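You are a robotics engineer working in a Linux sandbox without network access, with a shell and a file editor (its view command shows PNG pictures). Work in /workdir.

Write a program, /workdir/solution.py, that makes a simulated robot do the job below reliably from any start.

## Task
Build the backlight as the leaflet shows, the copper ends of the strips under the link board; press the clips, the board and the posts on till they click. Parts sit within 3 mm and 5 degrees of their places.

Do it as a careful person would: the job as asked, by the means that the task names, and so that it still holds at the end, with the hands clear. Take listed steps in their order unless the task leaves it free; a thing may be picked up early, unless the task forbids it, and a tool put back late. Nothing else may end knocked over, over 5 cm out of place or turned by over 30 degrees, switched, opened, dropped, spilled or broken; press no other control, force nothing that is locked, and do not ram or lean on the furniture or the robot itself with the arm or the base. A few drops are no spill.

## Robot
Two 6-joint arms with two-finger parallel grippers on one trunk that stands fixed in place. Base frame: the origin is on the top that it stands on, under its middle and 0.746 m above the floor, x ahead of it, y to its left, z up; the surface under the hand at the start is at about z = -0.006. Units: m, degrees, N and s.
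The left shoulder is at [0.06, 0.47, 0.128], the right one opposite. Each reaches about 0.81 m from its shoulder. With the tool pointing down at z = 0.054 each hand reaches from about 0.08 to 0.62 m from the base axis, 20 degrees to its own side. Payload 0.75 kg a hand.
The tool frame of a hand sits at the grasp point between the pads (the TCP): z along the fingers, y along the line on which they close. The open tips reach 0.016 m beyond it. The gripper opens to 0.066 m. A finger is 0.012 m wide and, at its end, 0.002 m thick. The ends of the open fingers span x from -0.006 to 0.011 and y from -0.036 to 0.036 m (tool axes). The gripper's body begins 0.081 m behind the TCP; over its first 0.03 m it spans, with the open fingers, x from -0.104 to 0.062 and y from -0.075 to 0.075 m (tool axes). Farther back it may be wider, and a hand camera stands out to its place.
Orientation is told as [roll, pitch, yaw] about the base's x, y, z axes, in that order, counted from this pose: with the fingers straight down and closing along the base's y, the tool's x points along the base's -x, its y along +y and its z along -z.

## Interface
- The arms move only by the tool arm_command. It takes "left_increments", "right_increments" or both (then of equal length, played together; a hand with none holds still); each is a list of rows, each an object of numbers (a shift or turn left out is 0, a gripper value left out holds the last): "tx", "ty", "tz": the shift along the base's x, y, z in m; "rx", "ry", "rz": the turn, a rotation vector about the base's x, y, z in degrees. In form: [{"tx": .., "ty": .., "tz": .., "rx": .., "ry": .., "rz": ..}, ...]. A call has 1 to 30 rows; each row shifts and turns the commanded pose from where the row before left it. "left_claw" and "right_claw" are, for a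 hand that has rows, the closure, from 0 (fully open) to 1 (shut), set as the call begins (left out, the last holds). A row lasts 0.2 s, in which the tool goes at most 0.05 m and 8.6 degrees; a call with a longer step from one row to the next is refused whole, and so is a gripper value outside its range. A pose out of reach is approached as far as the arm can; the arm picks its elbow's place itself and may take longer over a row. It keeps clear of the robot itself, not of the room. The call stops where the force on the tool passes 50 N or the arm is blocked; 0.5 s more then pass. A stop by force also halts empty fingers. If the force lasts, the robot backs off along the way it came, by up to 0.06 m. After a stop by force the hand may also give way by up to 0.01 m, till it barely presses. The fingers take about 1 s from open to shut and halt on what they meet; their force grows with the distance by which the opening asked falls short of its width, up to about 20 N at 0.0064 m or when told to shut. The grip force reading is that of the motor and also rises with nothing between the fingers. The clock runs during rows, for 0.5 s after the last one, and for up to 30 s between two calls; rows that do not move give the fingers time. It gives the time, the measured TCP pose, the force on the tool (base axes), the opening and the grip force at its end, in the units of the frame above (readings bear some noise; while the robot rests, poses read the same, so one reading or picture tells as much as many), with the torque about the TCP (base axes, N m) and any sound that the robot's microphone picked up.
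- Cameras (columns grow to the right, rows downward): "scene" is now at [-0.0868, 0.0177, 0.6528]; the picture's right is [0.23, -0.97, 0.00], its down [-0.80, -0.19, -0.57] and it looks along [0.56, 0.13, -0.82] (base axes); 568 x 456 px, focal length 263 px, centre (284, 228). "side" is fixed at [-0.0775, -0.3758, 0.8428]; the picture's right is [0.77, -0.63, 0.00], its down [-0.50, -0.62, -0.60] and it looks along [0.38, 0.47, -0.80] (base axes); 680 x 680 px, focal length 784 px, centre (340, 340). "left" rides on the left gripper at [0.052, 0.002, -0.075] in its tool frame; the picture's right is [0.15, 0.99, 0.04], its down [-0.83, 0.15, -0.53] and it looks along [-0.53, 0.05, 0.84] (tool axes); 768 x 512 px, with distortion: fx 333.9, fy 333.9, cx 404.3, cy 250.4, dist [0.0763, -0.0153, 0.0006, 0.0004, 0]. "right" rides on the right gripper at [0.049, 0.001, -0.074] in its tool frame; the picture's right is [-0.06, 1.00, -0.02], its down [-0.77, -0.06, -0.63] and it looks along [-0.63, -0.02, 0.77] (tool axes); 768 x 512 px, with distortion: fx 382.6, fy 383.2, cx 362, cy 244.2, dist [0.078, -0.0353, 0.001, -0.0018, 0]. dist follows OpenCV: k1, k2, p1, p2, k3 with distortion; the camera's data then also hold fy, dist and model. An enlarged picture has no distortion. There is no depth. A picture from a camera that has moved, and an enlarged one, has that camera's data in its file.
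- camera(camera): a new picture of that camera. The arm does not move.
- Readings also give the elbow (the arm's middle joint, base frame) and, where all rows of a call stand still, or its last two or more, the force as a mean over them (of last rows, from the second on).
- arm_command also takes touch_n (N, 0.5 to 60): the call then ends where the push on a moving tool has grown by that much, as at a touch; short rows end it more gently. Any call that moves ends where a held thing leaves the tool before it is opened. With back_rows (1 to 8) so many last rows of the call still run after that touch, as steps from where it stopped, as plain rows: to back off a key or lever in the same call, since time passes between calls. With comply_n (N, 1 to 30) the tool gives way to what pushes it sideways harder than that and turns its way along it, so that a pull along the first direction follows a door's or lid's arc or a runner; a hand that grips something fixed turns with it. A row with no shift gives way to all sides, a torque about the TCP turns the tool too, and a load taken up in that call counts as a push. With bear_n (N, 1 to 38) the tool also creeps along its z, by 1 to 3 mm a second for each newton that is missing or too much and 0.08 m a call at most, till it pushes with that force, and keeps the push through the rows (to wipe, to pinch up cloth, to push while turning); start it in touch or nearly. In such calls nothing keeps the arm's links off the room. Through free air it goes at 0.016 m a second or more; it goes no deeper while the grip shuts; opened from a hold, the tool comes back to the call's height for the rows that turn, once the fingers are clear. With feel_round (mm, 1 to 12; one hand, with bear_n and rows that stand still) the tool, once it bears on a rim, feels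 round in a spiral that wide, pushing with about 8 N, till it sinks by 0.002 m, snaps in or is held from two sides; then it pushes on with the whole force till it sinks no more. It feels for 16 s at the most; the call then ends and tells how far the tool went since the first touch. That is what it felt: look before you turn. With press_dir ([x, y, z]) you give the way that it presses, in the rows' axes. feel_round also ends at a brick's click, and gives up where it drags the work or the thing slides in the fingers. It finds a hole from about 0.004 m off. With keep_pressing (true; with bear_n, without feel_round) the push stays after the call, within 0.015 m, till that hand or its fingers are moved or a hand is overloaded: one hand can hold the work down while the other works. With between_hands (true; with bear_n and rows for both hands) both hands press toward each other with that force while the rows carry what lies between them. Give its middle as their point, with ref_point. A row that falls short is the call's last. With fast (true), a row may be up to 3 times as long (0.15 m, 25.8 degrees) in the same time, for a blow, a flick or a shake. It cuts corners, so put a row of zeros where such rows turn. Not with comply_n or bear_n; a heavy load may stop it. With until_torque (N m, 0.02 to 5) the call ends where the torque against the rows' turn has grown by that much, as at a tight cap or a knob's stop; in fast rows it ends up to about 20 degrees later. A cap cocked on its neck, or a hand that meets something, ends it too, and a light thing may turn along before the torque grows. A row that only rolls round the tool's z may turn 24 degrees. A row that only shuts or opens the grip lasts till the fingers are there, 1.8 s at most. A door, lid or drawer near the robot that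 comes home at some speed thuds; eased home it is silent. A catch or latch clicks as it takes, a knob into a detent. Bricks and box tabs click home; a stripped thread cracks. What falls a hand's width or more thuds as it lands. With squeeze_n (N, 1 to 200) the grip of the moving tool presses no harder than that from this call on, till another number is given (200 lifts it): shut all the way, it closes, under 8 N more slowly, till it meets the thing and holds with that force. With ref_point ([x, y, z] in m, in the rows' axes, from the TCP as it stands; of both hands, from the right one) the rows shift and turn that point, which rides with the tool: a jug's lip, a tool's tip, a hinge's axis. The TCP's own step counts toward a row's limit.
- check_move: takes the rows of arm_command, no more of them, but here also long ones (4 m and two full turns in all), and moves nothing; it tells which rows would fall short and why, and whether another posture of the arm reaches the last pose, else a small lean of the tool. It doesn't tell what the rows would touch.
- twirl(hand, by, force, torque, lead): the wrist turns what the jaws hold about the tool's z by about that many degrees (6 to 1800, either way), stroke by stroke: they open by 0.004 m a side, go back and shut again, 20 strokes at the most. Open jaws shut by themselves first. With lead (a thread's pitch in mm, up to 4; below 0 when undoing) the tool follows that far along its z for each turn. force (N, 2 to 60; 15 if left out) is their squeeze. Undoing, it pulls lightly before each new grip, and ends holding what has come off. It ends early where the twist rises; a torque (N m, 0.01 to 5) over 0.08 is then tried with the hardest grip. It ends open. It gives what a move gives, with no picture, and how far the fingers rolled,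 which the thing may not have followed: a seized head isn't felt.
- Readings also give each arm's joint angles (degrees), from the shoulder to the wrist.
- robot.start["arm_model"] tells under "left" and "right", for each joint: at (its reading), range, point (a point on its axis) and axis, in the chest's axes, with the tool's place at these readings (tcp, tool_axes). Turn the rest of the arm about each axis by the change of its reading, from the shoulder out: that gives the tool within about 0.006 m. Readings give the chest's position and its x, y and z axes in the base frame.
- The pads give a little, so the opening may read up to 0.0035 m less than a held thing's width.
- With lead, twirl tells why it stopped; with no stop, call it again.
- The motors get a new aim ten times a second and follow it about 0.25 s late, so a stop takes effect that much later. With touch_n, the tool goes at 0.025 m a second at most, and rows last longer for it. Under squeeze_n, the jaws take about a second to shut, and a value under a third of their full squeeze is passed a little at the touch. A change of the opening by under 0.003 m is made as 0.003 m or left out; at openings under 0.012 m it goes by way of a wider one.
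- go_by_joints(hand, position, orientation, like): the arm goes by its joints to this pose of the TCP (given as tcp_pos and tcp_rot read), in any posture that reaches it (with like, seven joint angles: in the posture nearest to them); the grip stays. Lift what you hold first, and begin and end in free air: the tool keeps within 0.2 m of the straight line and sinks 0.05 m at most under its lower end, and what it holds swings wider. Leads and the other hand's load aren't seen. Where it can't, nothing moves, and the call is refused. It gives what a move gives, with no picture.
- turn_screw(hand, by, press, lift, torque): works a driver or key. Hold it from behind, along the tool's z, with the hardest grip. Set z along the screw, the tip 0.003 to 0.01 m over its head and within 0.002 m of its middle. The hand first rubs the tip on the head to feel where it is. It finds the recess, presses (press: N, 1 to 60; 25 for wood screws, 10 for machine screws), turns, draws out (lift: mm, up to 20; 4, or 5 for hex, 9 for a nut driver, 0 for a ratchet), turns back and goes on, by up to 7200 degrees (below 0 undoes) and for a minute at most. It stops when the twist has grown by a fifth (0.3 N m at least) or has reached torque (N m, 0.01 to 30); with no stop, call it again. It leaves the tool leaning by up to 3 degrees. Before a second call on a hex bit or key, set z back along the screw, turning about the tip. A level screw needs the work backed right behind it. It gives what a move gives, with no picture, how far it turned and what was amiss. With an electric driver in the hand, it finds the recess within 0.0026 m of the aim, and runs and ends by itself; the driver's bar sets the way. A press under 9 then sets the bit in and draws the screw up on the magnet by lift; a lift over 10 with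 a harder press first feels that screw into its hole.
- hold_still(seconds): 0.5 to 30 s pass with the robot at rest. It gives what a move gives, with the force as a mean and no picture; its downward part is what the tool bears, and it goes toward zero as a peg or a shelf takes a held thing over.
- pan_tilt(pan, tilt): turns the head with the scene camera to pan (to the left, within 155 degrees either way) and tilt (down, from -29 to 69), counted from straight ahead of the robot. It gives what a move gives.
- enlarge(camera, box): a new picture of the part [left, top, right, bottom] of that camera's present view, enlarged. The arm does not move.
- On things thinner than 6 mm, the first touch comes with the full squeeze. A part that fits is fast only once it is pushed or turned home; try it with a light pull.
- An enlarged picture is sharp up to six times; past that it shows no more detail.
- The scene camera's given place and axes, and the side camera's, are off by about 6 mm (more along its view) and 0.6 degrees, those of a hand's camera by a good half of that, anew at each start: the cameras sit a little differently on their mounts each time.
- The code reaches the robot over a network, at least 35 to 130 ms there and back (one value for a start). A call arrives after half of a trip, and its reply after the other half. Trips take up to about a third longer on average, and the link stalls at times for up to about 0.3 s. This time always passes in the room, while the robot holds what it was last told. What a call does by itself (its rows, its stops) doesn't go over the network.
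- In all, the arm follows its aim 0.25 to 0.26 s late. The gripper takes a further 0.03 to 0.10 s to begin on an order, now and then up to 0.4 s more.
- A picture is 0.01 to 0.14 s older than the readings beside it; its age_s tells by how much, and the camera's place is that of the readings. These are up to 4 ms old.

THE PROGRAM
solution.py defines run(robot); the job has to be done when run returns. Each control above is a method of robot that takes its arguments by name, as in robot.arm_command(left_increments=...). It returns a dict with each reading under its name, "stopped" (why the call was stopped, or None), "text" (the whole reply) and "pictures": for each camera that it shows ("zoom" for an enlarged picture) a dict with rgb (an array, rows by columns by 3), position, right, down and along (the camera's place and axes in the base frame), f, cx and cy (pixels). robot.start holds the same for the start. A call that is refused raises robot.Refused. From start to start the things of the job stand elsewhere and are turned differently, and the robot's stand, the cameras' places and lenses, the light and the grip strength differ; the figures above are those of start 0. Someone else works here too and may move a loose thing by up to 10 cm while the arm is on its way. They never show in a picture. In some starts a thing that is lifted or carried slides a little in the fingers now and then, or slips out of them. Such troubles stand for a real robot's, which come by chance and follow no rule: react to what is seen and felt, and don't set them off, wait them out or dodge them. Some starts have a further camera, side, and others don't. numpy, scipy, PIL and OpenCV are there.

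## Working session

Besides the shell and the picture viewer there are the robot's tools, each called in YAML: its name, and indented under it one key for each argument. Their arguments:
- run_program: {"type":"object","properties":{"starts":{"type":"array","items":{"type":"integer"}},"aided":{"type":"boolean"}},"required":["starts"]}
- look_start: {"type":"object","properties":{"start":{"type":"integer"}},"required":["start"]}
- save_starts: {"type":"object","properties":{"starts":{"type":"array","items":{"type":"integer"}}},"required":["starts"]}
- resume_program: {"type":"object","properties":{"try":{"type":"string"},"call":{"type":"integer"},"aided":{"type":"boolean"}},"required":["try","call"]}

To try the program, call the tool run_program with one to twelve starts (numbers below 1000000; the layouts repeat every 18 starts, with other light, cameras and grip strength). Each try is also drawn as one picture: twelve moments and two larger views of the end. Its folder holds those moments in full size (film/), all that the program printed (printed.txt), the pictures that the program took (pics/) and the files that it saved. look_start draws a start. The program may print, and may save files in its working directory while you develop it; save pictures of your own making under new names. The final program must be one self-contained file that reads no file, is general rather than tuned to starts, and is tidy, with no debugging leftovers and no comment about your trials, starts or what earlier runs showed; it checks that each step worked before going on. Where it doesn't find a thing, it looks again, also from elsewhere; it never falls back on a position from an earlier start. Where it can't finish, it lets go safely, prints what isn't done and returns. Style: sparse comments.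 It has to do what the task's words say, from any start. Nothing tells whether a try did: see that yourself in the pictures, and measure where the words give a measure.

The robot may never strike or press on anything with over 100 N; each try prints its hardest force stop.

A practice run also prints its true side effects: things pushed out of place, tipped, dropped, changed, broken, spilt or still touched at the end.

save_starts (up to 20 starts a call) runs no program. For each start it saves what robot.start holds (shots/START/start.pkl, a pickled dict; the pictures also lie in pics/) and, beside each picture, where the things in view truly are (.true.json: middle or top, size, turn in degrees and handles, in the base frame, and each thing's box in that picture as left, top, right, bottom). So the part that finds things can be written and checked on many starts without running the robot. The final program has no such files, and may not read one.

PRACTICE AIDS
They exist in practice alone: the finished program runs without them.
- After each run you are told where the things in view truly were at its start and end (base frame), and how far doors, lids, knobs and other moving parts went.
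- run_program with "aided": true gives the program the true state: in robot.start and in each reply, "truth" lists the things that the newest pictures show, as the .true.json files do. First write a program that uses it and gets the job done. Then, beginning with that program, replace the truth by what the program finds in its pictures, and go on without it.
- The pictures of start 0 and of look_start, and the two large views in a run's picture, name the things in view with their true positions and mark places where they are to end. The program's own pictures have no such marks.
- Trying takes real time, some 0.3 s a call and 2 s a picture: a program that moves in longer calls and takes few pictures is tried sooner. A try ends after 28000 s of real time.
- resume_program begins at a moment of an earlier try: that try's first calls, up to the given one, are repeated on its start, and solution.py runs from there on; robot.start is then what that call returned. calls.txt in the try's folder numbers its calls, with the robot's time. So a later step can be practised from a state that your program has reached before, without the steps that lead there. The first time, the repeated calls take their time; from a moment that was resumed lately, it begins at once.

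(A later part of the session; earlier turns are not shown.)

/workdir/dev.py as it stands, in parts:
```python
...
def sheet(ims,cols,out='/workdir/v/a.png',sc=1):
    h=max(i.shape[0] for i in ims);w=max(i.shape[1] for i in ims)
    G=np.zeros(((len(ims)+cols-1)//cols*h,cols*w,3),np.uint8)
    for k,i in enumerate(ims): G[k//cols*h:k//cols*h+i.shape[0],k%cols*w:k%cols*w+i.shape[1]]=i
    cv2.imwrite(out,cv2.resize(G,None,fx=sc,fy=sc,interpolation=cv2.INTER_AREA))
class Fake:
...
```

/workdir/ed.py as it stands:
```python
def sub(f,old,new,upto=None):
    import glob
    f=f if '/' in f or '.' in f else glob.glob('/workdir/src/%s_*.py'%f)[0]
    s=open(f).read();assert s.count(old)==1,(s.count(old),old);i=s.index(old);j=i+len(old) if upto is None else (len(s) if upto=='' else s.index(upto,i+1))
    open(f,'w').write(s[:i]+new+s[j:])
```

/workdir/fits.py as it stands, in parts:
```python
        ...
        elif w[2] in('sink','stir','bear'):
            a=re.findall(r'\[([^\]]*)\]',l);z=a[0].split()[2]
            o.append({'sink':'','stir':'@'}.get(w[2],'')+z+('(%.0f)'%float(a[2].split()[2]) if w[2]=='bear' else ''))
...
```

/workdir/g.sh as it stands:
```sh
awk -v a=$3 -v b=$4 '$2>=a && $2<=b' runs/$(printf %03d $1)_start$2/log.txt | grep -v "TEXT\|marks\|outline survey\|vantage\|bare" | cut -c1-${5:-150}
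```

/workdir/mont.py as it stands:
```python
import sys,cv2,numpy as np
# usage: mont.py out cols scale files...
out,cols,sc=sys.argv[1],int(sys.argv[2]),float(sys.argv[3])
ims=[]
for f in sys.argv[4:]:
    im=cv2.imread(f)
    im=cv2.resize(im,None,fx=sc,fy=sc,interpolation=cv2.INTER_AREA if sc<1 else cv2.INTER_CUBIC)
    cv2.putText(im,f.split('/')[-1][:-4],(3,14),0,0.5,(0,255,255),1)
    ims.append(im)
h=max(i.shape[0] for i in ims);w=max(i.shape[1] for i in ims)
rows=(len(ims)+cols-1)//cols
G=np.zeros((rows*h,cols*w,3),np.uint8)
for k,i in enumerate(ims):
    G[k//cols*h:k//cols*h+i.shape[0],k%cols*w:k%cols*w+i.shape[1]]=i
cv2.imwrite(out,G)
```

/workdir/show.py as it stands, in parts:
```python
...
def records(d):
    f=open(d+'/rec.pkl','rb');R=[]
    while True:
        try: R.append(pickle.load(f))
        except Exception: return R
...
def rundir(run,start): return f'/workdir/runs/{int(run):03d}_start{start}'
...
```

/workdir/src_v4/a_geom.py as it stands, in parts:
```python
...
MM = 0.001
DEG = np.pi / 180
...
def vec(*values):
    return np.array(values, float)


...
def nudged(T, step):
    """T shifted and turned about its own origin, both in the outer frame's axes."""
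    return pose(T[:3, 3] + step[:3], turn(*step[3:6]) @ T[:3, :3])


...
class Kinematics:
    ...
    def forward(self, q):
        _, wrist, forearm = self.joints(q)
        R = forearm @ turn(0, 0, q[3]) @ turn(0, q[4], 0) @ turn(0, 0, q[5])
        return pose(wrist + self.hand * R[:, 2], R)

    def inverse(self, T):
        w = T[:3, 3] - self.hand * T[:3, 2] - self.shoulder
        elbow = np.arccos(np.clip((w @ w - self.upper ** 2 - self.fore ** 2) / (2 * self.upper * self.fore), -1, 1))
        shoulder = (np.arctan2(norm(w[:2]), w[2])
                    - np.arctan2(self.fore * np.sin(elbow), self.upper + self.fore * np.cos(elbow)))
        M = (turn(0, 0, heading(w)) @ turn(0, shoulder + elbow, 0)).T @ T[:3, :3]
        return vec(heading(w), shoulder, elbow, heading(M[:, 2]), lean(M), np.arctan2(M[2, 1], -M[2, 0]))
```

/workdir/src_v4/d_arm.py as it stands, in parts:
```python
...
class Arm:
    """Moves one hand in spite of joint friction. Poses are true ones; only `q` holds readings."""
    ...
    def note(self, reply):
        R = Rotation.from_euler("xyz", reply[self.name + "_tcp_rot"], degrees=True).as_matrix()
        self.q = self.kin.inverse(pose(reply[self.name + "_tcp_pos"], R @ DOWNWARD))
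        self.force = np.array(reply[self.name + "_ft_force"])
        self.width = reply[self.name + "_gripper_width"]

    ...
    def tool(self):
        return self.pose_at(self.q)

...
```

View /workdir/v/a.png

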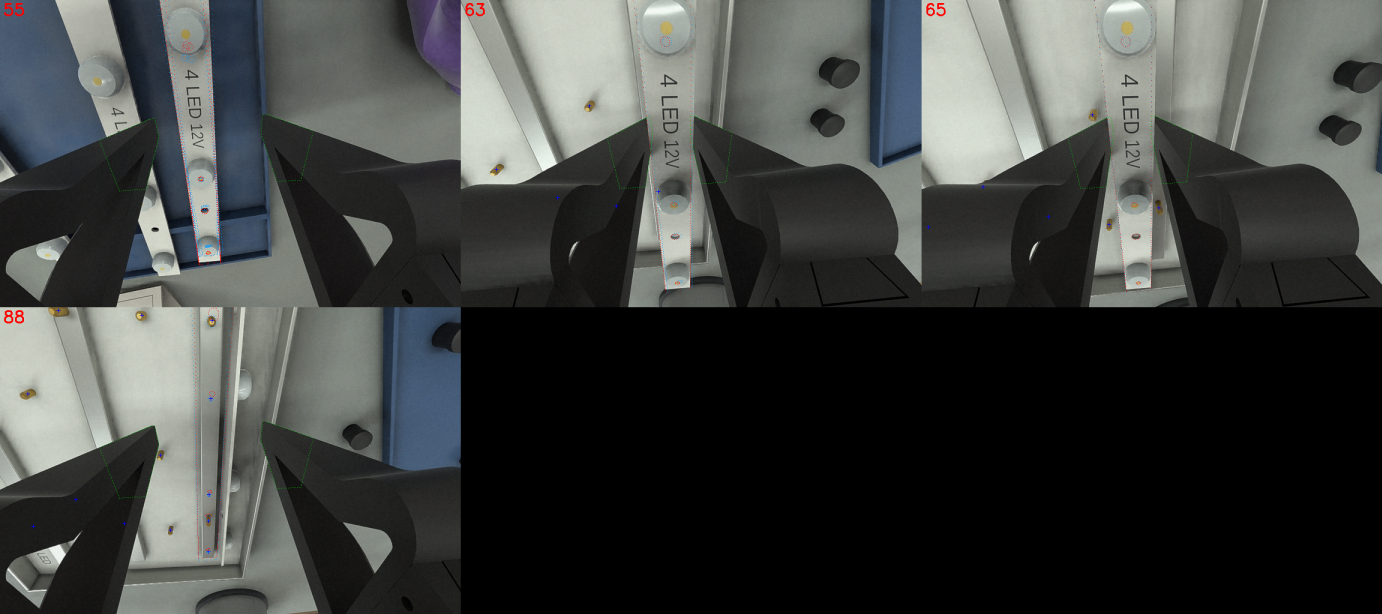

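```bash
cd /workdir && cat > /tmp/q.py <<'EOF'
from show import *
d=rundir(13,43)
for r in records(d):
    if r['what']=='cmd' and r['n'] in(212,215,218,219,296,297,298):
        k=r['k'];a='left' if 'left_increments' in k else 'right';q=r['r']
        print(r['n'],a,q[a+'_tcp_pos'],q[a+'_tcp_rot'],q[a+'_ft_force'],q[a+'_joint angles'],[(round(x['tx']*1e3),round(x['ty']*1e3),round(x['tz']*1e3)) for x in k[a+'_increments']][:8])
EOF
python3 -c "exec(open('/tmp/q.py').read())"; grep "^ *[0-9]* 218" runs/013_start43/log.txt | cut -c1-500; sh g.sh 13 30 322 402 130 | grep -v "settled\|search"
```

```text
212 right [0.4008, -0.413, 0.1067] [-0.1, 21.3, 7.9] [-6.7, -1.1, -0.8] [9.3, 15.7, 0.0, 95.5, 0.4, 90.2, 1.2] [(15, -1, 0), (29, -1, 0), (29, -1, 0), (29, -1, 0), (15, 0, 0), (6, 0, 0), (0, 0, 0)]
215 right [0.1979, -0.6001, 0.1113] [1.1, 19.7, 24.4] [4.6, -0.8, 0.2] [-27.7, -19.3, 0.0, 135.3, -15.1, 77.7, -46.9] [(-17, -13, 4), (-25, -23, 0), (-25, -23, 0), (-25, -23, 0), (-25, -23, 0), (-25, -23, 0), (-25, -23, 0), (-25, -23, 0)]
218 right [0.2268, -0.5595, 0.1399] [-0.5, 12.6, 10.2] [1.8, -0.9, 0.3] [-20.9, -22.7, 0.0, 130.8, -7.0, 82.6, -29.6] [(13, 8, 12), (14, 17, 17), (14, 17, 17), (14, 17, 17), (14, 17, 17), (7, 9, 8), (3, 3, 2), (0, 0, 0)]
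219 right [0.2702, -0.5141, 0.1953] [0.1, 2.0, 0.7] [-0.5, -0.9, -2.9] [-11.5, -25.8, 0.0, 121.4, -0.3, 86.4, -12.2] [(10, 8, 14), (14, 15, 18), (14, 15, 18), (7, 8, 9), (3, 3, 4), (0, 0, 0)]
296 right [0.2145, -0.5782, 0.1339] [-1.0, 15.4, 17.4] [-1.2, 2.5, -0.2] [-23.5, -22.5, 0.0, 132.3, -11.0, 81.5, -38.4] [(13, 8, 12), (14, 17, 17), (14, 17, 17), (14, 17, 17), (14, 17, 17), (7, 9, 8), (3, 3, 2), (0, 0, 0)]
297 right [0.2217, -0.5602, 0.1362] [0.7, 13.5, 9.7] [0.4, 2.8, -3.0] [-22.2, -22.3, 0.0, 131.3, -6.5, 83.0, -30.4] [(10, 8, 12), (14, 16, 15), (14, 16, 15), (14, 16, 15), (7, 8, 7), (3, 3, 2), (0, 0, 0)]
298 right [0.2712, -0.5136, 0.1982] [-0.6, 1.3, 0.5] [-0.3, -1.4, -2.6] [-10.8, -26.2, 0.0, 121.1, -0.9, 86.3, -11.2] [(11, 8, 14), (16, 15, 20), (16, 15, 20), (8, 8, 10), (3, 3, 4), (0, 0, 0)]
 218 136    settled 1 [-0.3 0.2 0.2][0.2 1.0 0.1]
 328 218    TEXT ['stops so far: 1, the hardest at 60 N', 'stopped in row 5 (right hand): the force on the tool passed its limit at 60 N (the readings are from after the stop); the commanded pose is now the measured one']
 328 218 SETBACK stopped in row 5 (right hand): the force on the tool passed its limit at 60 N (the readings are from after the stop); the commanded pose is now the measured one ['take_stock', 'go_home', 'fly', 'travel']
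 505 325    hold [-0.0 0.0 -0.1][0.0 0.6 -0.0] 0.97 0.97
 505 325    outline aim x 0.77 [4.0 0.2 -1.2][-0.0 -0.0 -0.0]
 520 336    sink [-0.1 0.7 3.9][0.4 -0.3 -0.2] F [1.6 4.7 2.0] w13.1
 521 337    sink [-0.5 -0.6 0.7][0.1 -0.6 0.2] F [-3.1 -6.7 1.2] w13.1
 521 337    engaged True [-0.5 -0.6 0.7][0.1 -0.6 0.2] F [-3.1 -6.7 1.2] w13.1
 523 338    bear 3 [-0.6 -1.1 -1.2][0.2 -0.6 0.1] F [4.0 8.0 8.2] w13.1
 524 339    bear 8 [-0.7 -1.1 -1.2][0.4 -0.6 0.1] F [1.7 5.6 11.2] w13.1
 525 340    bear 13 [-0.8 -1.2 -1.2][0.9 -0.8 0.0] F [3.3 10.2 15.9] w13.1
 527 341    bear 0 [-0.5 -1.4 -1.0][1.0 -0.7 -0.1] F [1.8 4.1 2.8] w13.1
 530 343 FITTED clip True False
 530 343 STEP clip 0 secure - pitch 0
 533 346 SETBACK the pan is not where it was ['add', 'secure', 'approach']
 538 352 SURVEY scale 0.968 [348.9 27.4] b0(472,-296)71 p1(391,-217)83 p1(335,-347)83 c1(423,-332)83 c1(406,-307)82 p0(422,-270)81
 538 352 STEP clip 0 secure - pitch 0
 546 355    outline approach x 0.72 [0.7 0.0 -0.9][0.7 0.3 0.1]
 546 355   seated False
 546 355 SETBACK the clip does not sit on its pins ['add', 'secure']
 551 361 SURVEY scale 0.968 [348.8 27.3] b0(472,-296)72 p1(391,-217)83 p1(335,-347)83 c1(423,-333)83 c1(405,-307)82 p0(422,-270)81
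 551 361 STEP clip 1 take right [431.5 -338.0] pitch 32 q [9.0 45.0 76.0 20.0 82.0 33.0] 
 561 364    outline inspect clip 0.24 [0.5 0.5 0.9][0.9 3.6 -2.2]
 561 364    outline inspect clip 0.30 [0.1 -0.0 0.8][2.0 3.7 -2.9]
 561 364    outline inspect clip 0.31 [0.2 0.2 0.9][2.2 3.8 -2.4]
 561 364    outline inspect clip 1.00 [-0.9 -0.0 1.3][0.2 0.0 -0.3]
 561 364    outline inspect clip 0.72 [0.1 0.3 -0.9][-0.1 -0.0 0.2]
 561 364    outline inspect clip 0.31 [0.3 -0.0 0.7][-0.9 0.7 5.2]
 561 364    outline inspect clip 0.26 [0.2 0.3 0.6][2.0 -0.3 -2.9]
 561 364   took w+8.5 False
 561 364 STEP clip 0 take right [424.1 -335.8] pitch -14 q [14.0 24.0 106.0 17.0 38.0 -57.0] 
 568 367    outline inspect clip 1.00 [0.3 -0.1 0.2][0.3 -0.0 1.2]
 577 373   took w-1.4 True
 577 373 STEP clip 0 fit right [280.5 80.0] pitch -15 q [65.0 56.0 47.0 8.0 61.0 -33.0] seat 3
 583 375    hold [1.4 0.1 0.3][0.0 -0.9 -0.0] 0.67 0.68
 583 375    outline approach x 0.96 [-0.9 -0.1 0.1][-0.3 -0.2 -0.2]
 585 377    hold [-0.0 -0.1 0.1][-0.1 -0.4 0.0] 0.63 0.71
 585 377    outline aim x 0.57 [0.5 0.2 -0.2][-0.0 -0.0 0.0]
 592 382    sink [0.8 0.8 13.9][-0.1 -0.5 -0.3] F [-2.0 -5.0 6.8] w13.1
 596 383    stir [1.0 0.8 14.0][0.0 -0.5 0.0] F [-3.4 -5.6 5.5] w13.1
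 598 384    sink [1.0 1.0 13.9][-0.1 -0.3 -0.0] F [-3.4 -6.9 6.6] w13.1
 602 385    stir [1.2 1.7 14.0][0.1 -0.4 -0.1] F [-1.4 -3.3 7.4] w13.1
 604 386    sink [1.0 1.8 14.0][0.1 -0.3 -0.1] F [1.2 3.7 8.2] w13.1
 604 386    engaged False [1.0 1.8 14.0][0.1 -0.3 -0.1] F [1.2 3.7 8.2] w13.1
 607 389    hold [-0.1 -0.0 0.0][-0.1 -0.2 0.0] 0.60 0.66
 607 389    outline aim x 0.62 [0.1 0.2 -0.1][-0.0 -0.0 0.0]
 615 395    sink [0.5 1.6 13.6][-0.5 -0.1 -0.2] F [-3.4 -7.4 8.9] w13.1
 620 396    stir [0.7 1.7 13.8][-0.4 -0.3 -0.2] F [-2.6 -3.9 9.5] w13.1
 621 397    sink [0.6 1.6 13.7][-0.4 -0.3 -0.2] F [-2.2 -5.1 9.6] w13.1
 625 398    stir [1.2 1.7 13.8][-0.4 -0.3 -0.2] F [1.2 2.7 10.7] w13.1
 627 399    sink [1.1 2.0 13.8][-0.5 -0.0 -0.2] F [1.2 3.3 10.3] w13.1
 627 399    engaged False [1.1 2.0 13.8][-0.5 -0.0 -0.2] F [1.2 3.3 10.3] w13.1
 628 400 SETBACK the clip does not go onto its pins ['add', 'fit']
```

```bash
cd /workdir && sh g.sh 13 30 310 336 130 | grep -v "search\|inspect"; python3 show.py 13 30 321-325 346 355 375 377 c=3 s=.55; cp v/a.png v/b.png; python3 show.py 13 43 217 221 c=2 s=.7 raw; python3 mont.py v/c.png 1 1 v/b.png v/a.png
```

```text
 483 313    settled 8 [0.7 1.4 -0.5][0.4 0.5 -0.0]
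 484 314    sink [-0.4 -1.2 6.7][-0.3 0.9 0.1] F [-3.9 -9.8 1.7] w13.1
 486 315    sink [0.0 1.4 6.7][0.4 0.7 -0.2] F [-0.9 -1.2 1.4] w13.1
 487 316    sink [-0.1 1.3 6.7][0.4 0.7 0.1] F [-1.2 0.0 4.0] w13.1
 492 317    stir [-1.0 1.6 6.7][0.3 0.6 0.2] F [0.1 -0.2 2.0] w13.1
 493 318    sink [-0.5 1.6 6.6][0.3 0.4 0.2] F [2.0 5.3 5.0] w13.1
 495 319    sink [-0.4 0.9 6.7][0.1 0.4 0.1] F [-1.0 0.2 2.0] w13.1
 499 320    stir [-0.9 1.9 6.6][0.2 0.2 -0.2] F [-0.8 0.2 0.9] w13.1
 500 321    sink [-1.1 1.7 6.6][-0.0 -0.1 0.1] F [-1.6 -1.5 7.3] w13.1
 500 321    engaged False [-1.1 1.7 6.6][-0.0 -0.1 0.1] F [-1.6 -1.5 7.3] w13.1
 505 324    settled 1 [0.4 1.6 1.2][0.5 -0.4 -0.2]
 505 325    hold [-0.0 0.0 -0.1][0.0 0.6 -0.0] 0.97 0.97
 505 325    outline aim x 0.77 [4.0 0.2 -1.2][-0.0 -0.0 -0.0]
 508 327    settled 2 [0.4 -0.6 2.2][-0.2 -0.1 0.0]
 519 335    settled 8 [-0.7 -0.5 -2.1][-0.1 0.0 0.1]
 520 336    sink [-0.1 0.7 3.9][0.4 -0.3 -0.2] F [1.6 4.7 2.0] w13.1
```

View /workdir/v/c.png

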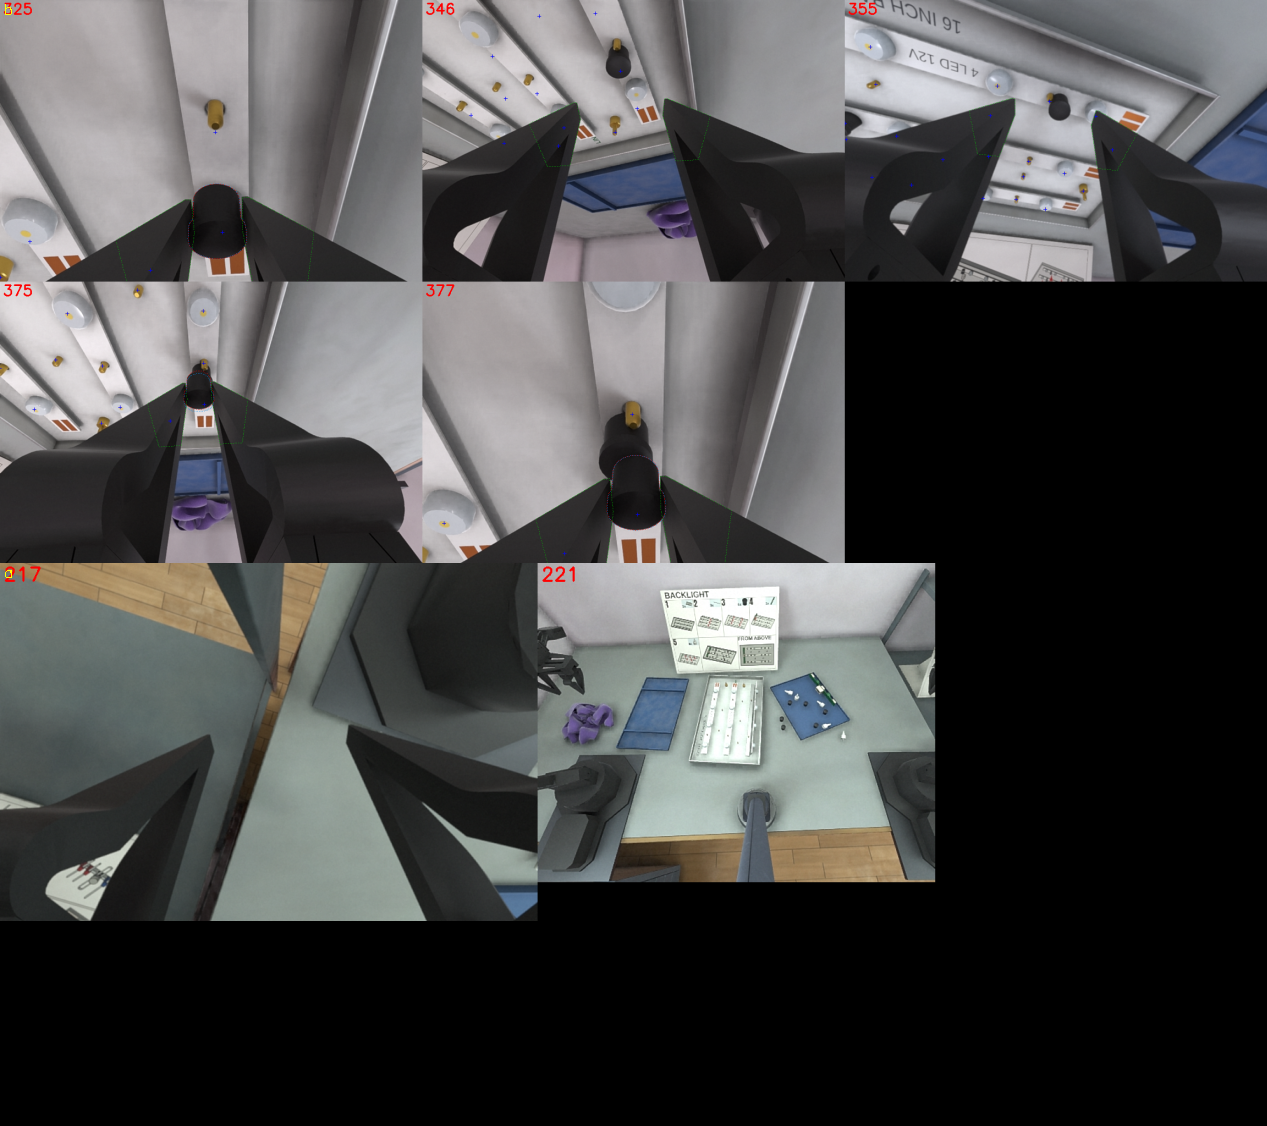

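```bash
cd /workdir && cat > jl.py <<'EOF'
# jl.py RUN START a b: commanded minus measured joints, and the joints' moves, per call
from show import *
def joint_log(d):
    s=int(d.split('start')[1]);f=Fake(s%18,[]);A={n:Arm(f,n) for n in('left','right')};cmd={};last={}
    for r in records(d):
        if r['what']=='bear':
            cmd[a]=A[a].kin.forward(r['q']+r['lead'])
        if r['what']!='cmd': continue
        k=r['k'];a='left' if 'left_increments' in k else 'right';arm=A[a];q0=arm.q;p0=arm.tool[:3,3];arm.note(r['r'])
        if a not in cmd: continue
        way=[]
        for x in k[a+'_increments']: cmd[a]=nudged(cmd[a],np.r_[x['tx'],x['ty'],x['tz'],vec(x['rx'],x['ry'],x['rz'])*DEG]);way.append(arm.kin.inverse(cmd[a]))
        if r['r']['stopped']: cmd[a]=arm.tool
        yield dict(n=r['n'],arm=a,where=r['where'],q0=q0,q=arm.q,way=np.array(way),dp=arm.tool[:3,3]-p0,F=arm.force)
if __name__=='__main__':
    np.set_printoptions(formatter={'float':lambda x:'%5.2f'%x})
    for e in joint_log(rundir(*sys.argv[1:3])):
        if int(sys.argv[3])<=e['n']<=int(sys.argv[4]): print(e['n'],e['where'][-1][:5],'ask',(e['way'][-1]-e['q0'])/DEG,'went',(e['q']-e['q0'])/DEG,'dp',e['dp']/MM,'F',*e['F'])
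    print(e['q']/DEG)
EOF
python3 jl.py 13 30 303 337; sh g.sh 13 30 295 306 | grep "STEP\|aim"
```

```text
303 creep ask [-0.75 -6.54 11.56  0.27 -9.08 -1.06] went [-0.85 -3.20  7.02  0.28 -3.87 -0.64] dp [ 4.00 -13.20 -4.80] F 5.1 12.0 -0.2
304 creep ask [ 0.18 -3.32  4.15  0.92 -5.13 -1.02] went [-0.02 -0.05  0.20  0.90  0.17 -0.61] dp [-2.90 -0.10 -0.40] F -0.7 -1.3 -2.9
305 creep ask [ 0.23 -3.46  3.75  0.00 -5.72 -0.52] went [ 0.01 -0.07 -0.62 -0.05 -0.11  0.02] dp [ 1.30  2.80  4.60] F -1.0 -2.4 -2.3
306 creep ask [ 0.24 -1.73  4.20  0.00 -5.19 -0.52] went [ 0.02  0.04 -0.06 -0.02  0.01 -0.25] dp [-0.10  0.20 -0.10] F 0.1 0.1 0.6
307 creep ask [ 0.25 -1.61  4.09 -0.22 -5.11  0.32] went [ 0.01  0.02 -0.05 -0.21  0.04  0.29] dp [ 0.50 -0.20 -0.00] F -1.6 -4.8 0.3
308 creep ask [ 0.25 -1.46  4.03  0.21 -5.08 -0.10] went [-0.01  0.24  0.25  0.35  0.12 -0.02] dp [-1.70 -1.20 -4.00] F -4.3 -10.3 -0.2
309 creep ask [ 0.26 -2.03  3.92 -0.33 -5.60 -0.42] went [-0.01  0.04 -0.12 -0.25 -0.49  0.00] dp [ 1.80  1.50  0.60] F -1.9 -4.5 -0.4
310 creep ask [ 0.26 -2.22  4.16  0.10 -4.79 -0.44] went [ 0.04 -0.05  0.36 -0.03  0.23 -0.08] dp [-1.30 -1.90 -1.90] F -2.3 -4.6 -0.9
311 creep ask [ 0.25 -3.14  4.00  0.03 -5.47  0.05] went [-0.02 -0.04 -0.01  0.12 -0.01  0.03] dp [-0.10  0.20  0.50] F -1.1 -1.6 -2.1
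312 creep ask [ 0.27 -3.15  4.12 -0.16 -5.58 -0.11] went [-0.00  0.06 -0.12 -0.26 -0.29  0.01] dp [ 1.40  0.90  0.20] F 1.4 1.8 -2.3
313 creep ask [ 0.27 -2.86  4.14  0.33 -5.06 -0.19] went [ 0.01 -0.04  0.02  0.20 -0.34 -0.07] dp [-0.20  1.30  0.70] F 3.8 8.8 0.0
314 creep ask [ 0.26 -1.46  4.15 -0.06 -4.56  0.07] went [-0.03  0.02  0.16  0.04  0.63 -0.06] dp [-1.10 -2.60 -1.70] F -3.9 -9.8 1.7
315 creep ask [ 0.28 -1.38  4.04  0.19 -5.66 -0.02] went [ 0.05  0.04  0.04  0.11 -0.83  0.17] dp [ 0.40  2.60  0.10] F -0.9 -1.2 1.4
316 creep ask [ 0.24 -1.45  4.05 -0.24 -4.66 -0.47] went [-0.01 -0.01  0.02  0.06  0.02 -0.23] dp [-0.10 -0.10 -0.00] F -1.2 0.0 4.0
317 stir ask [ 0.25 -1.44  4.03 -0.30 -4.69 -0.24] went [ 0.13  0.04 -0.09 -0.13  0.11 -0.01] dp [-0.90  0.30 -0.00] F 0.1 -0.2 2.0
318 creep ask [ 0.20 -1.46  4.11 -0.59 -4.73  0.40] went [ 0.02 -0.02  0.06 -0.20 -0.14  0.10] dp [ 0.50 -0.00 -0.10] F 2.0 5.3 5.0
319 creep ask [ 0.23 -1.46  4.06 -0.43 -4.66  0.33] went [ 0.00 -0.03 -0.01 -0.14  0.19  0.16] dp [ 0.10 -0.70  0.10] F -1.0 0.2 2.0
320 stir ask [ 0.23 -1.43  4.07 -0.30 -4.86  0.17] went [ 0.17  0.00  0.03 -0.24 -0.27  0.45] dp [-0.60  1.00 -0.10] F -0.8 0.2 0.9
321 creep ask [ 0.15 -1.46  4.06 -0.58 -4.64 -0.41] went [ 0.10  0.01 -0.06 -0.31  0.13 -0.15] dp [-0.20 -0.20  0.00] F -1.6 -1.5 7.3
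322 trave ask [ 0.07 -3.61  2.67 -0.16 -3.63  0.25] went [-0.04 -0.02 -1.60 -0.22  1.78  0.35] dp [ 1.00  0.40  8.30] F 0.0 -1.4 -3.0
323 trave ask [ 0.95 -0.27  0.68  0.03 -4.08  0.44] went [ 0.43  1.93 -4.12  0.05  1.69  0.19] dp [-1.50  9.40  2.90] F -4.5 -11.2 -0.9
324 creep ask [ 0.38 -1.93  4.97 -0.41 -5.82  0.83] went [ 0.00  0.17  0.04 -0.25 -0.56  0.65] dp [ 1.40  1.00 -1.70] F 1.4 3.3 0.5
326 creep ask [-0.93 -7.52 14.24  1.22 -9.72 -2.05] went [-0.94 -4.51 10.25  1.45 -4.82 -1.87] dp [-1.90 -20.60 -9.20] F 5.6 10.5 -1.3
327 creep ask [ 0.62 -1.34  1.89 -0.60 -4.32 -0.11] went [ 0.07  0.24 -1.77 -0.67  1.01  0.09] dp [ 2.60  3.10  6.90] F -3.8 -10.8 -1.4
328 creep ask [ 0.40 -1.11  3.84  0.36 -5.57 -0.29] went [ 0.03  0.05  0.10  0.13 -0.99 -0.05] dp [ 0.70  2.80 -0.10] F 1.0 1.7 2.6
329 creep ask [ 0.32 -0.98  3.87  0.12 -4.13  0.22] went [ 0.02  0.23  0.13 -0.03  0.30  0.08] dp [-0.90 -1.70 -3.50] F 1.1 1.1 2.2
330 creep ask [ 0.28 -1.15  3.92  0.17 -4.48 -0.28] went [-0.02  0.27 -0.02  0.04  0.56 -0.07] dp [-0.90 -2.00 -3.20] F -1.5 -3.5 1.3
331 creep ask [ 0.29 -2.75  4.01  0.16 -5.47 -0.13] went [-0.03 -0.02  0.12  0.09 -0.28  0.01] dp [ 0.30  0.40 -0.20] F 2.9 5.0 -1.4
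332 creep ask [ 0.29 -2.82  3.98  0.21 -5.40 -0.34] went [ 0.03 -0.00  0.03 -0.04 -0.39  0.04] dp [ 0.40  1.10  0.20] F 3.5 7.1 -1.2
333 creep ask [ 0.26 -2.91  4.02  0.18 -4.83 -0.40] went [-0.01 -0.07  0.20  0.06 -0.21 -0.05] dp [-0.10 -0.00 -0.20] F 4.1 8.9 -0.1
334 creep ask [ 0.26 -2.97  3.99  0.01 -4.69 -0.41] went [ 0.04 -0.26  0.46 -0.10 -0.03  0.06] dp [-0.70 -1.40 -0.10] F 2.4 5.7 -0.3
335 creep ask [ 0.24 -2.87  3.79  0.10 -5.29 -0.56] went [ 0.01  0.08 -0.06  0.06 -0.21 -0.21] dp [ 0.10  0.90 -0.20] F 1.0 4.6 0.1
336 creep ask [ 0.25 -1.06  4.00 -0.09 -5.32  0.10] went [ 0.03  0.01  0.61 -0.05 -1.23  0.16] dp [ 0.70  1.20 -2.70] F 1.6 4.7 2.0
337 creep ask [ 0.24 -1.07  3.72 -0.05 -4.69 -0.55] went [ 0.08 -0.01  0.58 -0.29 -0.39 -0.34] dp [-0.40 -1.30 -3.20] F -3.1 -6.7 1.2
[-11.02 -15.86 108.69 -0.33 85.27 -11.39]
 460 298 STEP clip 0 fit right [283.7 92.5] pitch -15 q [66.0 59.0 41.0 7.0 64.0 -29.0] seat 3
 468 302    outline aim x 0.71 [0.7 0.2 -0.2][-0.0 -0.0 -0.0]
```

```bash
cd /workdir && cat > st.py <<'EOF'
# st.py RUNS: fit statistics by elbow angle
import sys,glob,re,numpy as np
rows=[]
for run in sys.argv[1:]:
  for d in glob.glob(f'runs/{int(run):03d}_start*'):
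    o=None
    for l in open(d+'/log.txt'):
        w=l.split()
        if len(w)<3: continue
        if w[2]=='STEP':
            o=None
            if w[5]=='fit': o=dict(d=d.split('start')[1],n=w[1],kind=w[3],arm=w[6],q=[float(x) for x in re.findall(r'q \[([^\]]*)',l)[0].split()],pitch=int(w[w.index('pitch')+1]),stir=0)
        if o is None: continue
        if w[2]=='settled' and 'tries' not in o: last=(int(w[3]),np.hypot(*[float(x) for x in re.findall(r'\[([^\]]*)\]',l)[0].split()[:2]]))
        if w[2]=='sink' and 'tries' not in o: o['tries'],o['err']=last
        if w[2]=='stir': o['stir']+=1
        if w[2]=='engaged': o['ok']=w[3]=='True';rows.append(o);o=None
def show(t,R):
    if R: print('%-12s'%t,len(R),'tries %.1f'%np.mean([r['tries'] for r in R]),'unsettled',sum(r['tries']==8 for r in R),'stirs',np.bincount([r['stir'] for r in R],minlength=3),'failed',[r['d']+'/'+r['n'] for r in R if not r['ok']])
for a,b in zip((0,38,44,50,56,64,80,100),(38,44,50,56,64,80,100,180)): show('elbow<%d'%b,[r for r in rows if a<=r['q'][2]<b])
for k in('strip','clip','board','post'): show(k,[r for r in rows if r['kind']==k])
for k in('left','right'): show(k,[r for r in rows if r['arm']==k])
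for a,b in((-30,-7),(-7,7),(7,30)): show('pitch<%d'%b,[r for r in rows if a<=r['pitch']<b])
EOF
python3 st.py 12 13
```

```text
elbow<38     8 tries 5.8 unsettled 3 stirs [5 2 1] failed []
elbow<44     20 tries 5.8 unsettled 10 stirs [14  4  2] failed ['30/298', '30/463']
elbow<50     30 tries 4.2 unsettled 6 stirs [18  4  8] failed ['41/206', '41/238', '30/373', '32/255']
elbow<56     21 tries 2.5 unsettled 1 stirs [18  1  2] failed ['24/182']
elbow<64     34 tries 3.4 unsettled 3 stirs [27  6  1] failed []
elbow<80     86 tries 3.2 unsettled 6 stirs [78  5  3] failed ['30/575']
elbow<100    97 tries 2.7 unsettled 5 stirs [96  0  1] failed []
elbow<180    34 tries 2.8 unsettled 1 stirs [33  0  1] failed []
strip        72 tries 3.0 unsettled 3 stirs [68  1  3] failed []
clip         143 tries 3.4 unsettled 22 stirs [117  15  11] failed ['24/182', '41/206', '41/238', '30/298', '30/373', '30/463', '30/575', '32/255']
board        22 tries 3.0 unsettled 1 stirs [21  0  1] failed []
post         93 tries 3.3 unsettled 9 stirs [83  6  4] failed []
left         213 tries 2.9 unsettled 12 stirs [201   5   7] failed ['30/575']
right        117 tries 4.0 unsettled 23 stirs [88 17 12] failed ['24/182', '41/206', '41/238', '30/298', '30/373', '30/463', '32/255']
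pitch<-7     24 tries 3.5 unsettled 4 stirs [14  2  8] failed ['41/206', '41/238', '30/298', '30/373', '30/463', '32/255']
pitch<7      278 tries 3.2 unsettled 24 stirs [253  15  10] failed ['30/575']
pitch<30     28 tries 4.1 unsettled 7 stirs [22  5  1] failed ['24/182']
```

```bash
cd /workdir && cat > /tmp/p.py <<'EOF'
from ed import sub
sub('jl.py',"cmd={};last={}","cmd={n:A[n].tool for n in A}")
sub('jl.py',"""        if r['what']=='bear':
            cmd[a]=A[a].kin.forward(r['q']+r['lead'])
""","")
EOF
python3 -c "exec(open('/tmp/p.py').read())"; cat > /tmp/q.py <<'EOF'
from jl import *
for s,arm in((30,'right'),(39,'left')):
  L=[e for e in joint_log(rundir(13,s)) if e['arm']==arm]
  for e in L[:3]+L[3:260:16]: print(e['n'],e['where'][-1][:5],'q',e['q']/DEG,'lead',(e['way'][-1]-e['q'])/DEG)
EOF
python3 -c "exec(open('/tmp/q.py').read())"
```

```text
2 trave q [-13.6 -15.8 110.3   0.8  86.2 -13.6] lead [  9.6   6.1   2.3  -0.7  -7.9   9.6]
33 trave q [ 60.2  49.2  41.8  -0.3  89.2  -0.2] lead [ -0.3  16.6 -25.7  -0.7   8.7  -1.0]
36 trave q [ 60.4  58.0  35.5   0.2  85.3   0.4] lead [ -0.3  21.0 -35.5  -0.4  13.7  -0.4]
38 trave q [ 66.8  58.3  30.5 -25.2 104.3 -66.9] lead [ -0.6  17.7 -30.5  -3.1   8.7  -6.7]
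167 creep q [ 62.4  42.3  71.6  -0.7  63.5 -149.4] lead [ -1.1   9.8 -11.3   0.3  -0.7  -1.2]
184 creep q [ 61.8  41.9  69.9   0.8  66.2 -147.7] lead [ -1.0   9.2 -10.6   0.2  -0.7  -1.2]
201 creep q [ 16.3  17.7 115.0   0.9  46.7  16.7] lead [  3.9  10.9  -7.8  -0.6  -2.7   4.5]
219 bear q [ 55.1  48.7  61.0   1.4  66.7 141.1] lead [ -0.8  13.5 -14.8   1.0   3.7  -1.3]
236 secur q [ 55.2  48.9  57.4   0.8  71.7 145.6] lead [ -0.8  11.2 -15.8   1.4   2.6  -1.0]
253 trave q [ 49.8  59.0  36.2  -0.6  84.7 137.9] lead [ -0.1  21.3 -36.2   1.1  13.5  -0.2]
271 bear q [ 49.9  61.0  37.9   1.2  80.2 137.8] lead [ -0.4  23.5 -37.9   1.1  14.6   0.0]
288 bear q [ 50.2  58.0  41.7   1.0  77.6 140.5] lead [ -0.4  20.3 -25.6   1.0   9.9  -0.4]
307 creep q [ 66.0  59.1  40.3   8.6  65.7 -28.2] lead [ -0.7  19.9 -32.9  -1.4  12.2   1.5]
323 trave q [ 66.8  61.3  35.1   7.7  68.2 -27.4] lead [ -0.5  20.7 -35.1  -1.2  13.0   1.5]
340 bear q [ 66.1  56.7  47.7   8.4  59.0 -29.0] lead [ -0.7  16.5 -21.4  -1.7   8.5   0.7]
373 take q [ 15.1  23.9 107.0  17.1  37.4 -56.7] lead [  4.2   8.8  -7.2  -1.9  -4.3   4.9]
392 creep q [ 66.2  57.1  43.2   7.3  66.4 -31.3] lead [ -1.0  17.8 -27.5  -1.5   9.5   1.1]
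414 creep q [ 62.7  71.4  14.8   1.4  78.2  -2.8] lead [ -0.5   9.4 -14.8  -0.7   3.3  -0.4]
431 creep q [ 62.7  66.4  27.6   0.9  71.8  -2.6] lead [ -0.5  17.0 -27.6  -0.5   9.9  -0.2]
468 creep q [ 64.3  59.6  39.0  -3.5  65.6  15.9] lead [ -0.4  22.1 -39.0   0.3  16.1  -1.4]
1 trave q [ 13.6 -16.8 109.4  -1.0  87.5  13.6] lead [  0.9   0.5   1.3   1.1  -1.9   0.9]
7 trave q [-53.8  23.5  82.8  -0.2  74.3  -0.3] lead [ -0.5   0.3   0.2   1.3  -0.8  -0.2]
10 trave q [-54.5  38.6  73.7   1.9  69.6  41.1] lead [ -0.6  -0.6   2.2   1.8  -2.3  -0.9]
12 trave q [-55.2  39.9  75.5   3.0  65.8  39.8] lead [ -0.8  -0.7   2.8   2.0  -2.8  -1.8]
59 take q [-25.0  23.0 105.5   3.5  53.7 -21.3] lead [  0.7   1.1   0.5   1.1  -0.9  -0.5]
77 trave q [-52.3  51.0  49.2   3.4  80.7 -141.5] lead [  0.6  -1.3   2.5  -1.4  -2.6   0.6]
97 creep q [-54.7  40.8  75.3   0.9  65.3 -138.7] lead [  0.9  -0.5   2.3  -1.7  -2.2   1.5]
116 creep q [-59.9  33.6  84.6   1.7  62.1 -144.1] lead [  1.0  -1.0   2.4  -1.7  -2.6   2.0]
213 trave q [-71.2  60.3  40.4   1.5  65.2   5.0] lead [ -0.6  -1.8   3.1   1.4  -2.3  -0.8]
231 creep q [-51.9  41.3  75.4  21.9  66.7 -99.4] lead [  0.7   0.2   1.1  -0.7  -0.7   0.2]
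270 take q [-74.3  59.8  43.7  -4.9  64.4  34.3] lead [ -0.5  -3.4   3.8   1.5  -2.9  -1.4]
289 trave q [  2.7 -14.5 109.1   3.7  88.3  14.9] lead [  1.0  -0.4   0.7   1.5  -1.4   0.2]
319 let_g q [-50.3  33.3  87.4   4.7  62.0 -135.3] lead [  1.0  -1.0   1.6  -1.3  -1.7   1.4]
353 creep q [-42.1  23.9  97.6   3.3  60.9 -126.9] lead [  1.0   0.1   1.1  -1.3  -1.5   1.4]
370 secur q [-41.8  22.9  98.6   2.8  59.6 -130.7] lead [  1.2  -0.3   1.3  -1.5  -1.5   1.7]
461 creep q [-84.4  48.2  64.5   3.6  69.5 -84.0] lead [ -0.0  -1.8   1.1  -0.6  -1.2  -0.0]
480 trave q [ 10.5 -14.3 106.2   1.6  89.4  10.4] lead [  1.1  -0.7   1.3   1.1  -1.8   1.4]
522 creep q [-54.4  46.5  65.1   4.7  68.8 -21.3] lead [ -0.1  -0.5   1.8   1.0  -1.1  -0.3]
557 trave q [-60.3  33.9  77.5   3.6  73.4 113.8] lead [  0.2  -3.0   4.1   0.1  -4.2   0.3]
575 trave q [-55.9  32.0  84.2   1.1  65.6 144.7] lead [  0.4  -3.0   3.3  -0.5  -4.3   0.5]
```

```bash
cd /workdir && cat > ms.py <<'EOF'
# ms.py RUN cols scale START:n,n START:n ... -> v/a.png
import sys,subprocess,cv2
from dev import sheet
ims=[]
for a in sys.argv[4:]:
    s,ns=a.split(':');subprocess.run(['python3','show.py',sys.argv[1],s,*ns.split(','),'c=1']);im=cv2.imread('v/a.png');k=len(ns.split(','));h=im.shape[0]//k
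    for i in range(k): x=im[i*h:i*h+h].copy();cv2.putText(x,s,(5,60),0,.9,(0,0,255),2);ims.append(x)
sheet(ims,int(sys.argv[2]),sc=float(sys.argv[3]))
EOF
python3 ms.py 13 3 .6 44:61,146,118 30:1145 33:552,561; awk '$2>=58 && $2<=61 || $2==118|| $2==146' runs/013_start44/log.txt | cut -c1-140;  awk '$2==1145' runs/013_start30/log.txt | cut -c1-140; awk '$2==552' runs/013_start33/log.txt | cut -c1-140
```

```text
  92  58    settled 1 [0.7 0.0 -0.5][0.4 1.0 0.0]
  93  59   took w-1.1 True
  93  59 STEP strip 0 fit left [233.4 77.6] pitch 1 q [-65.0 33.0 90.0 -5.0 52.0 -150.0] seat 0
  93  59    vantage [37.0 -32.0 0.6] strain 0.0
  98  61    search strip 0.34 [2.1 -3.9 0.0][-0.0 0.0 -6.0]
  98  61    hold [0.3 0.2 -0.2][0.2 -0.3 0.1] 0.61 0.65
  98  61    marks 2 [0.6 -0.3 -0.3][-0.0 -0.0 0.1]
  98  61 SETBACK the pan is not where it was ['add', 'fit', 'approach']
 222 118    search strip 0.30 [-1.9 -3.9 0.0][-0.0 0.0 -6.0]
 222 118    hold [0.9 0.3 0.0][-0.3 -0.2 0.2] 0.66 0.68
 222 118    marks 5 [-1.0 0.3 0.4][0.8 0.2 0.0]
 222 118    outline approach x 0.81 [-0.1 0.5 -0.5][0.0 0.0 0.0]
 222 118    vantage [4.0 10.0 -0.0] strain 0.0
 271 146    search strip 0.34 [3.1 -2.1 0.0][-0.0 -0.0 -5.0]
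 271 146    hold [-0.1 0.4 -0.4][-0.8 -0.4 0.2] 0.65 0.65
 271 146    marks 2 [0.7 -0.3 -0.1][-0.0 -0.0 0.1]
 271 146 SETBACK the pan is not where it was ['add', 'fit', 'approach']
1933 1145    marks 6 [-0.8 1.0 1.3][0.2 -0.0 -0.0]
1933 1145    outline approach x 0.99 [1.0 -0.4 -0.5][0.1 -0.2 -0.1]
1933 1145    bare True
1933 1145   seated False
1933 1145 SETBACK the post does not sit on its pins ['add', 'secure']
 939 552    marks 6 [0.1 0.2 0.4][-0.0 -0.1 0.1]
 939 552    outline approach x 0.98 [0.2 0.0 0.1][-0.1 -0.2 0.1]
 939 552    bare False
 939 552    search post 0.49 [1.0 1.0 0.0][0.0 0.0 0.0]
 939 552    outline is_seated post 0.39 [0.5 0.2 0.0][0.4 -0.0 0.0]
 939 552   seated False
 939 552 SETBACK the post does not sit on its pins ['add', 'secure']
```

View /workdir/v/a.png

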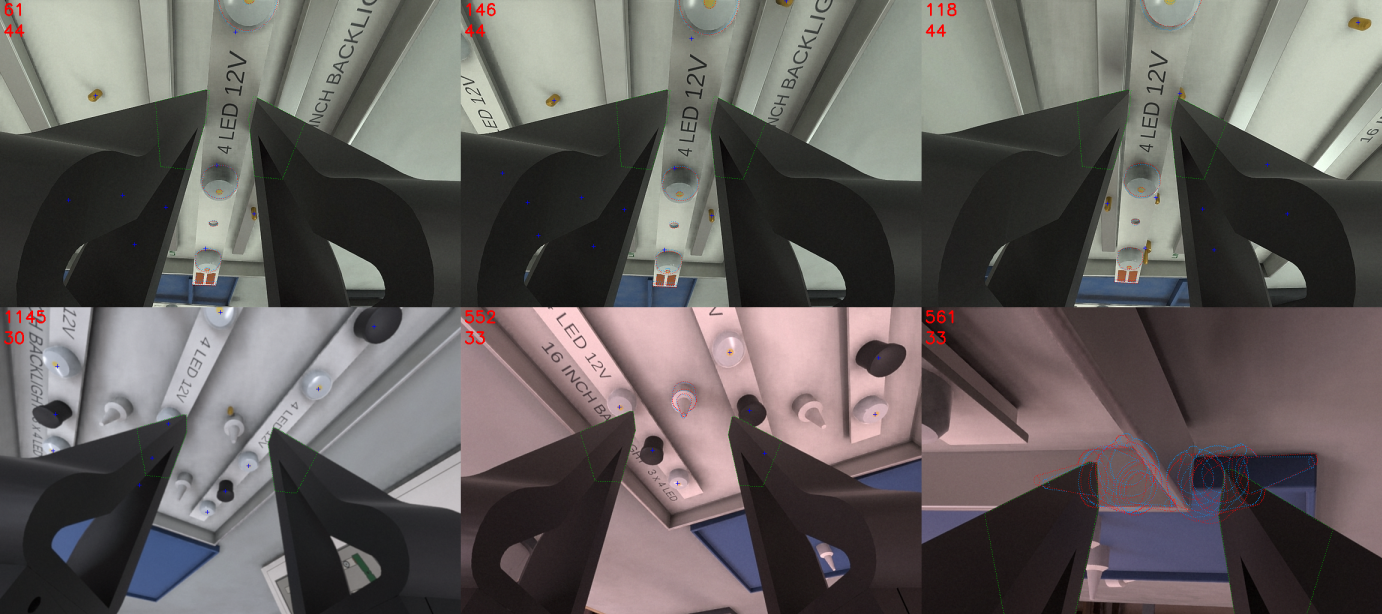

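```bash
cd /workdir && sh g.sh 13 30 1100 1141 130 | grep -v "search\|inspect" | tail -22; for k in post clip strip board; do echo $k $(grep -h "is_seated $k" runs/01[23]*/log.txt | awk '{print $6}' | sort | head -14); done; for k in post clip strip board; do echo; echo -n "$k "; for d in runs/013*; do awk -v k=$k '$3=="STEP"{c=$4} $3=="hold"&&c==k{s+=$(NF-1);n++} END{printf "%.2f ",s/(n+1e-9)}' $d/log.txt; done; done
```

```text
1867 1106 STEP post 0 take left [120.8 -93.3] pitch 0 q [-84.0 62.0 38.0 -2.0 79.0 -142.0] 
1886 1112    settled 0 [-0.0 0.5 -0.1][-0.3 -0.1 0.2]
1889 1114    settled 2 [0.1 -0.1 -0.1][0.5 0.0 0.0]
1890 1115   took w-1.1 True
1890 1115 STEP post 0 fit left [378.8 11.7] pitch 0 q [-55.0 59.0 42.0 -2.0 77.0 -14.0] seat 12
1896 1117    hold [3.2 0.0 0.3][-0.0 -0.7 0.0] 0.43 0.60
1896 1117    outline approach x 0.99 [-2.8 1.0 -0.8][0.3 -0.1 0.3]
1902 1121    settled 3 [0.9 -0.7 0.9][-0.4 -0.2 0.0]
1902 1122    hold [0.0 0.0 0.0][0.0 0.0 0.0] 0.40 0.46
1902 1122    outline aim x 1.00 [0.1 1.0 -0.0][-0.0 0.0 -0.0]
1904 1123    settled 1 [-1.0 0.3 0.5][0.1 0.0 0.0]
1915 1131    settled 8 [-0.3 -0.3 -0.1][0.5 0.2 0.0]
1916 1132    sink [1.0 -0.8 7.1][0.4 -0.0 0.0] F [-6.4 9.0 2.2] w12.5
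1917 1133    sink [1.3 -1.8 6.7][0.2 -0.1 0.0] F [-0.5 0.5 1.7] w12.5
1919 1134    sink [1.3 -2.5 3.5][0.0 -0.2 0.0] F [3.0 -5.1 1.5] w12.5
1920 1135    sink [1.6 -2.2 3.3][0.2 -0.3 0.0] F [-4.8 5.3 -0.2] w12.5
1922 1136    sink [1.9 -1.0 0.7][0.8 -0.1 0.0] F [1.0 -1.2 1.8] w12.5
1922 1136    engaged True [1.9 -1.0 0.7][0.8 -0.1 0.0] F [1.0 -1.2 1.8] w12.5
1923 1137    bear 3 [1.9 -1.6 -0.4][0.6 -0.0 0.0] F [-2.0 0.6 4.0] w12.5
1924 1138    bear 8 [2.0 -1.9 -0.5][0.5 -0.1 0.0] F [3.2 -4.2 13.1] w12.5
1926 1139    bear 13 [2.0 -1.8 -0.4][0.4 -0.3 0.0] F [-4.1 5.2 13.9] w12.5
1927 1140    bear 0 [2.6 -2.1 -0.4][0.3 -0.3 0.0] F [-3.0 2.9 -0.1] w12.5
post 0.39 0.46 0.54 0.58 0.60 0.60 0.61 0.66 0.66 0.73 0.73 0.73 0.74 0.74
clip 0.96 0.98 0.98 1.00 1.00 1.00 1.00 1.00 1.00 1.00 1.00 1.00 1.00 1.00
strip 0.33 0.72 0.72 0.73 0.75 0.75 0.77 0.78 0.79 0.81 0.83 0.83 0.83 0.83
board 0.78 0.78 0.79 0.79 0.79 0.80 0.82 0.83 0.83 0.84 0.84 0.84 0.84 0.84

post 0.67 0.70 0.74 0.74 0.67 0.72 0.72 0.72 0.72 0.00 0.71 0.71 
clip 0.88 0.99 0.97 0.98 0.99 0.98 0.99 0.99 0.98 0.00 0.99 0.99 
strip 0.65 0.81 0.62 0.77 0.61 0.88 0.78 0.87 0.78 0.69 0.66 0.82 
board 0.81 0.87 0.93 0.88 0.92 0.91 0.95 0.92 0.82 0.00 0.92 0.93 
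```

```bash
cd /workdir && python3 ms.py 13 2 .9 30:1117,1122 44:61 34:$(grep -m1 "hold" runs/013_start34/log.txt | awk '{print $2}')
```

```text
(no output)
```

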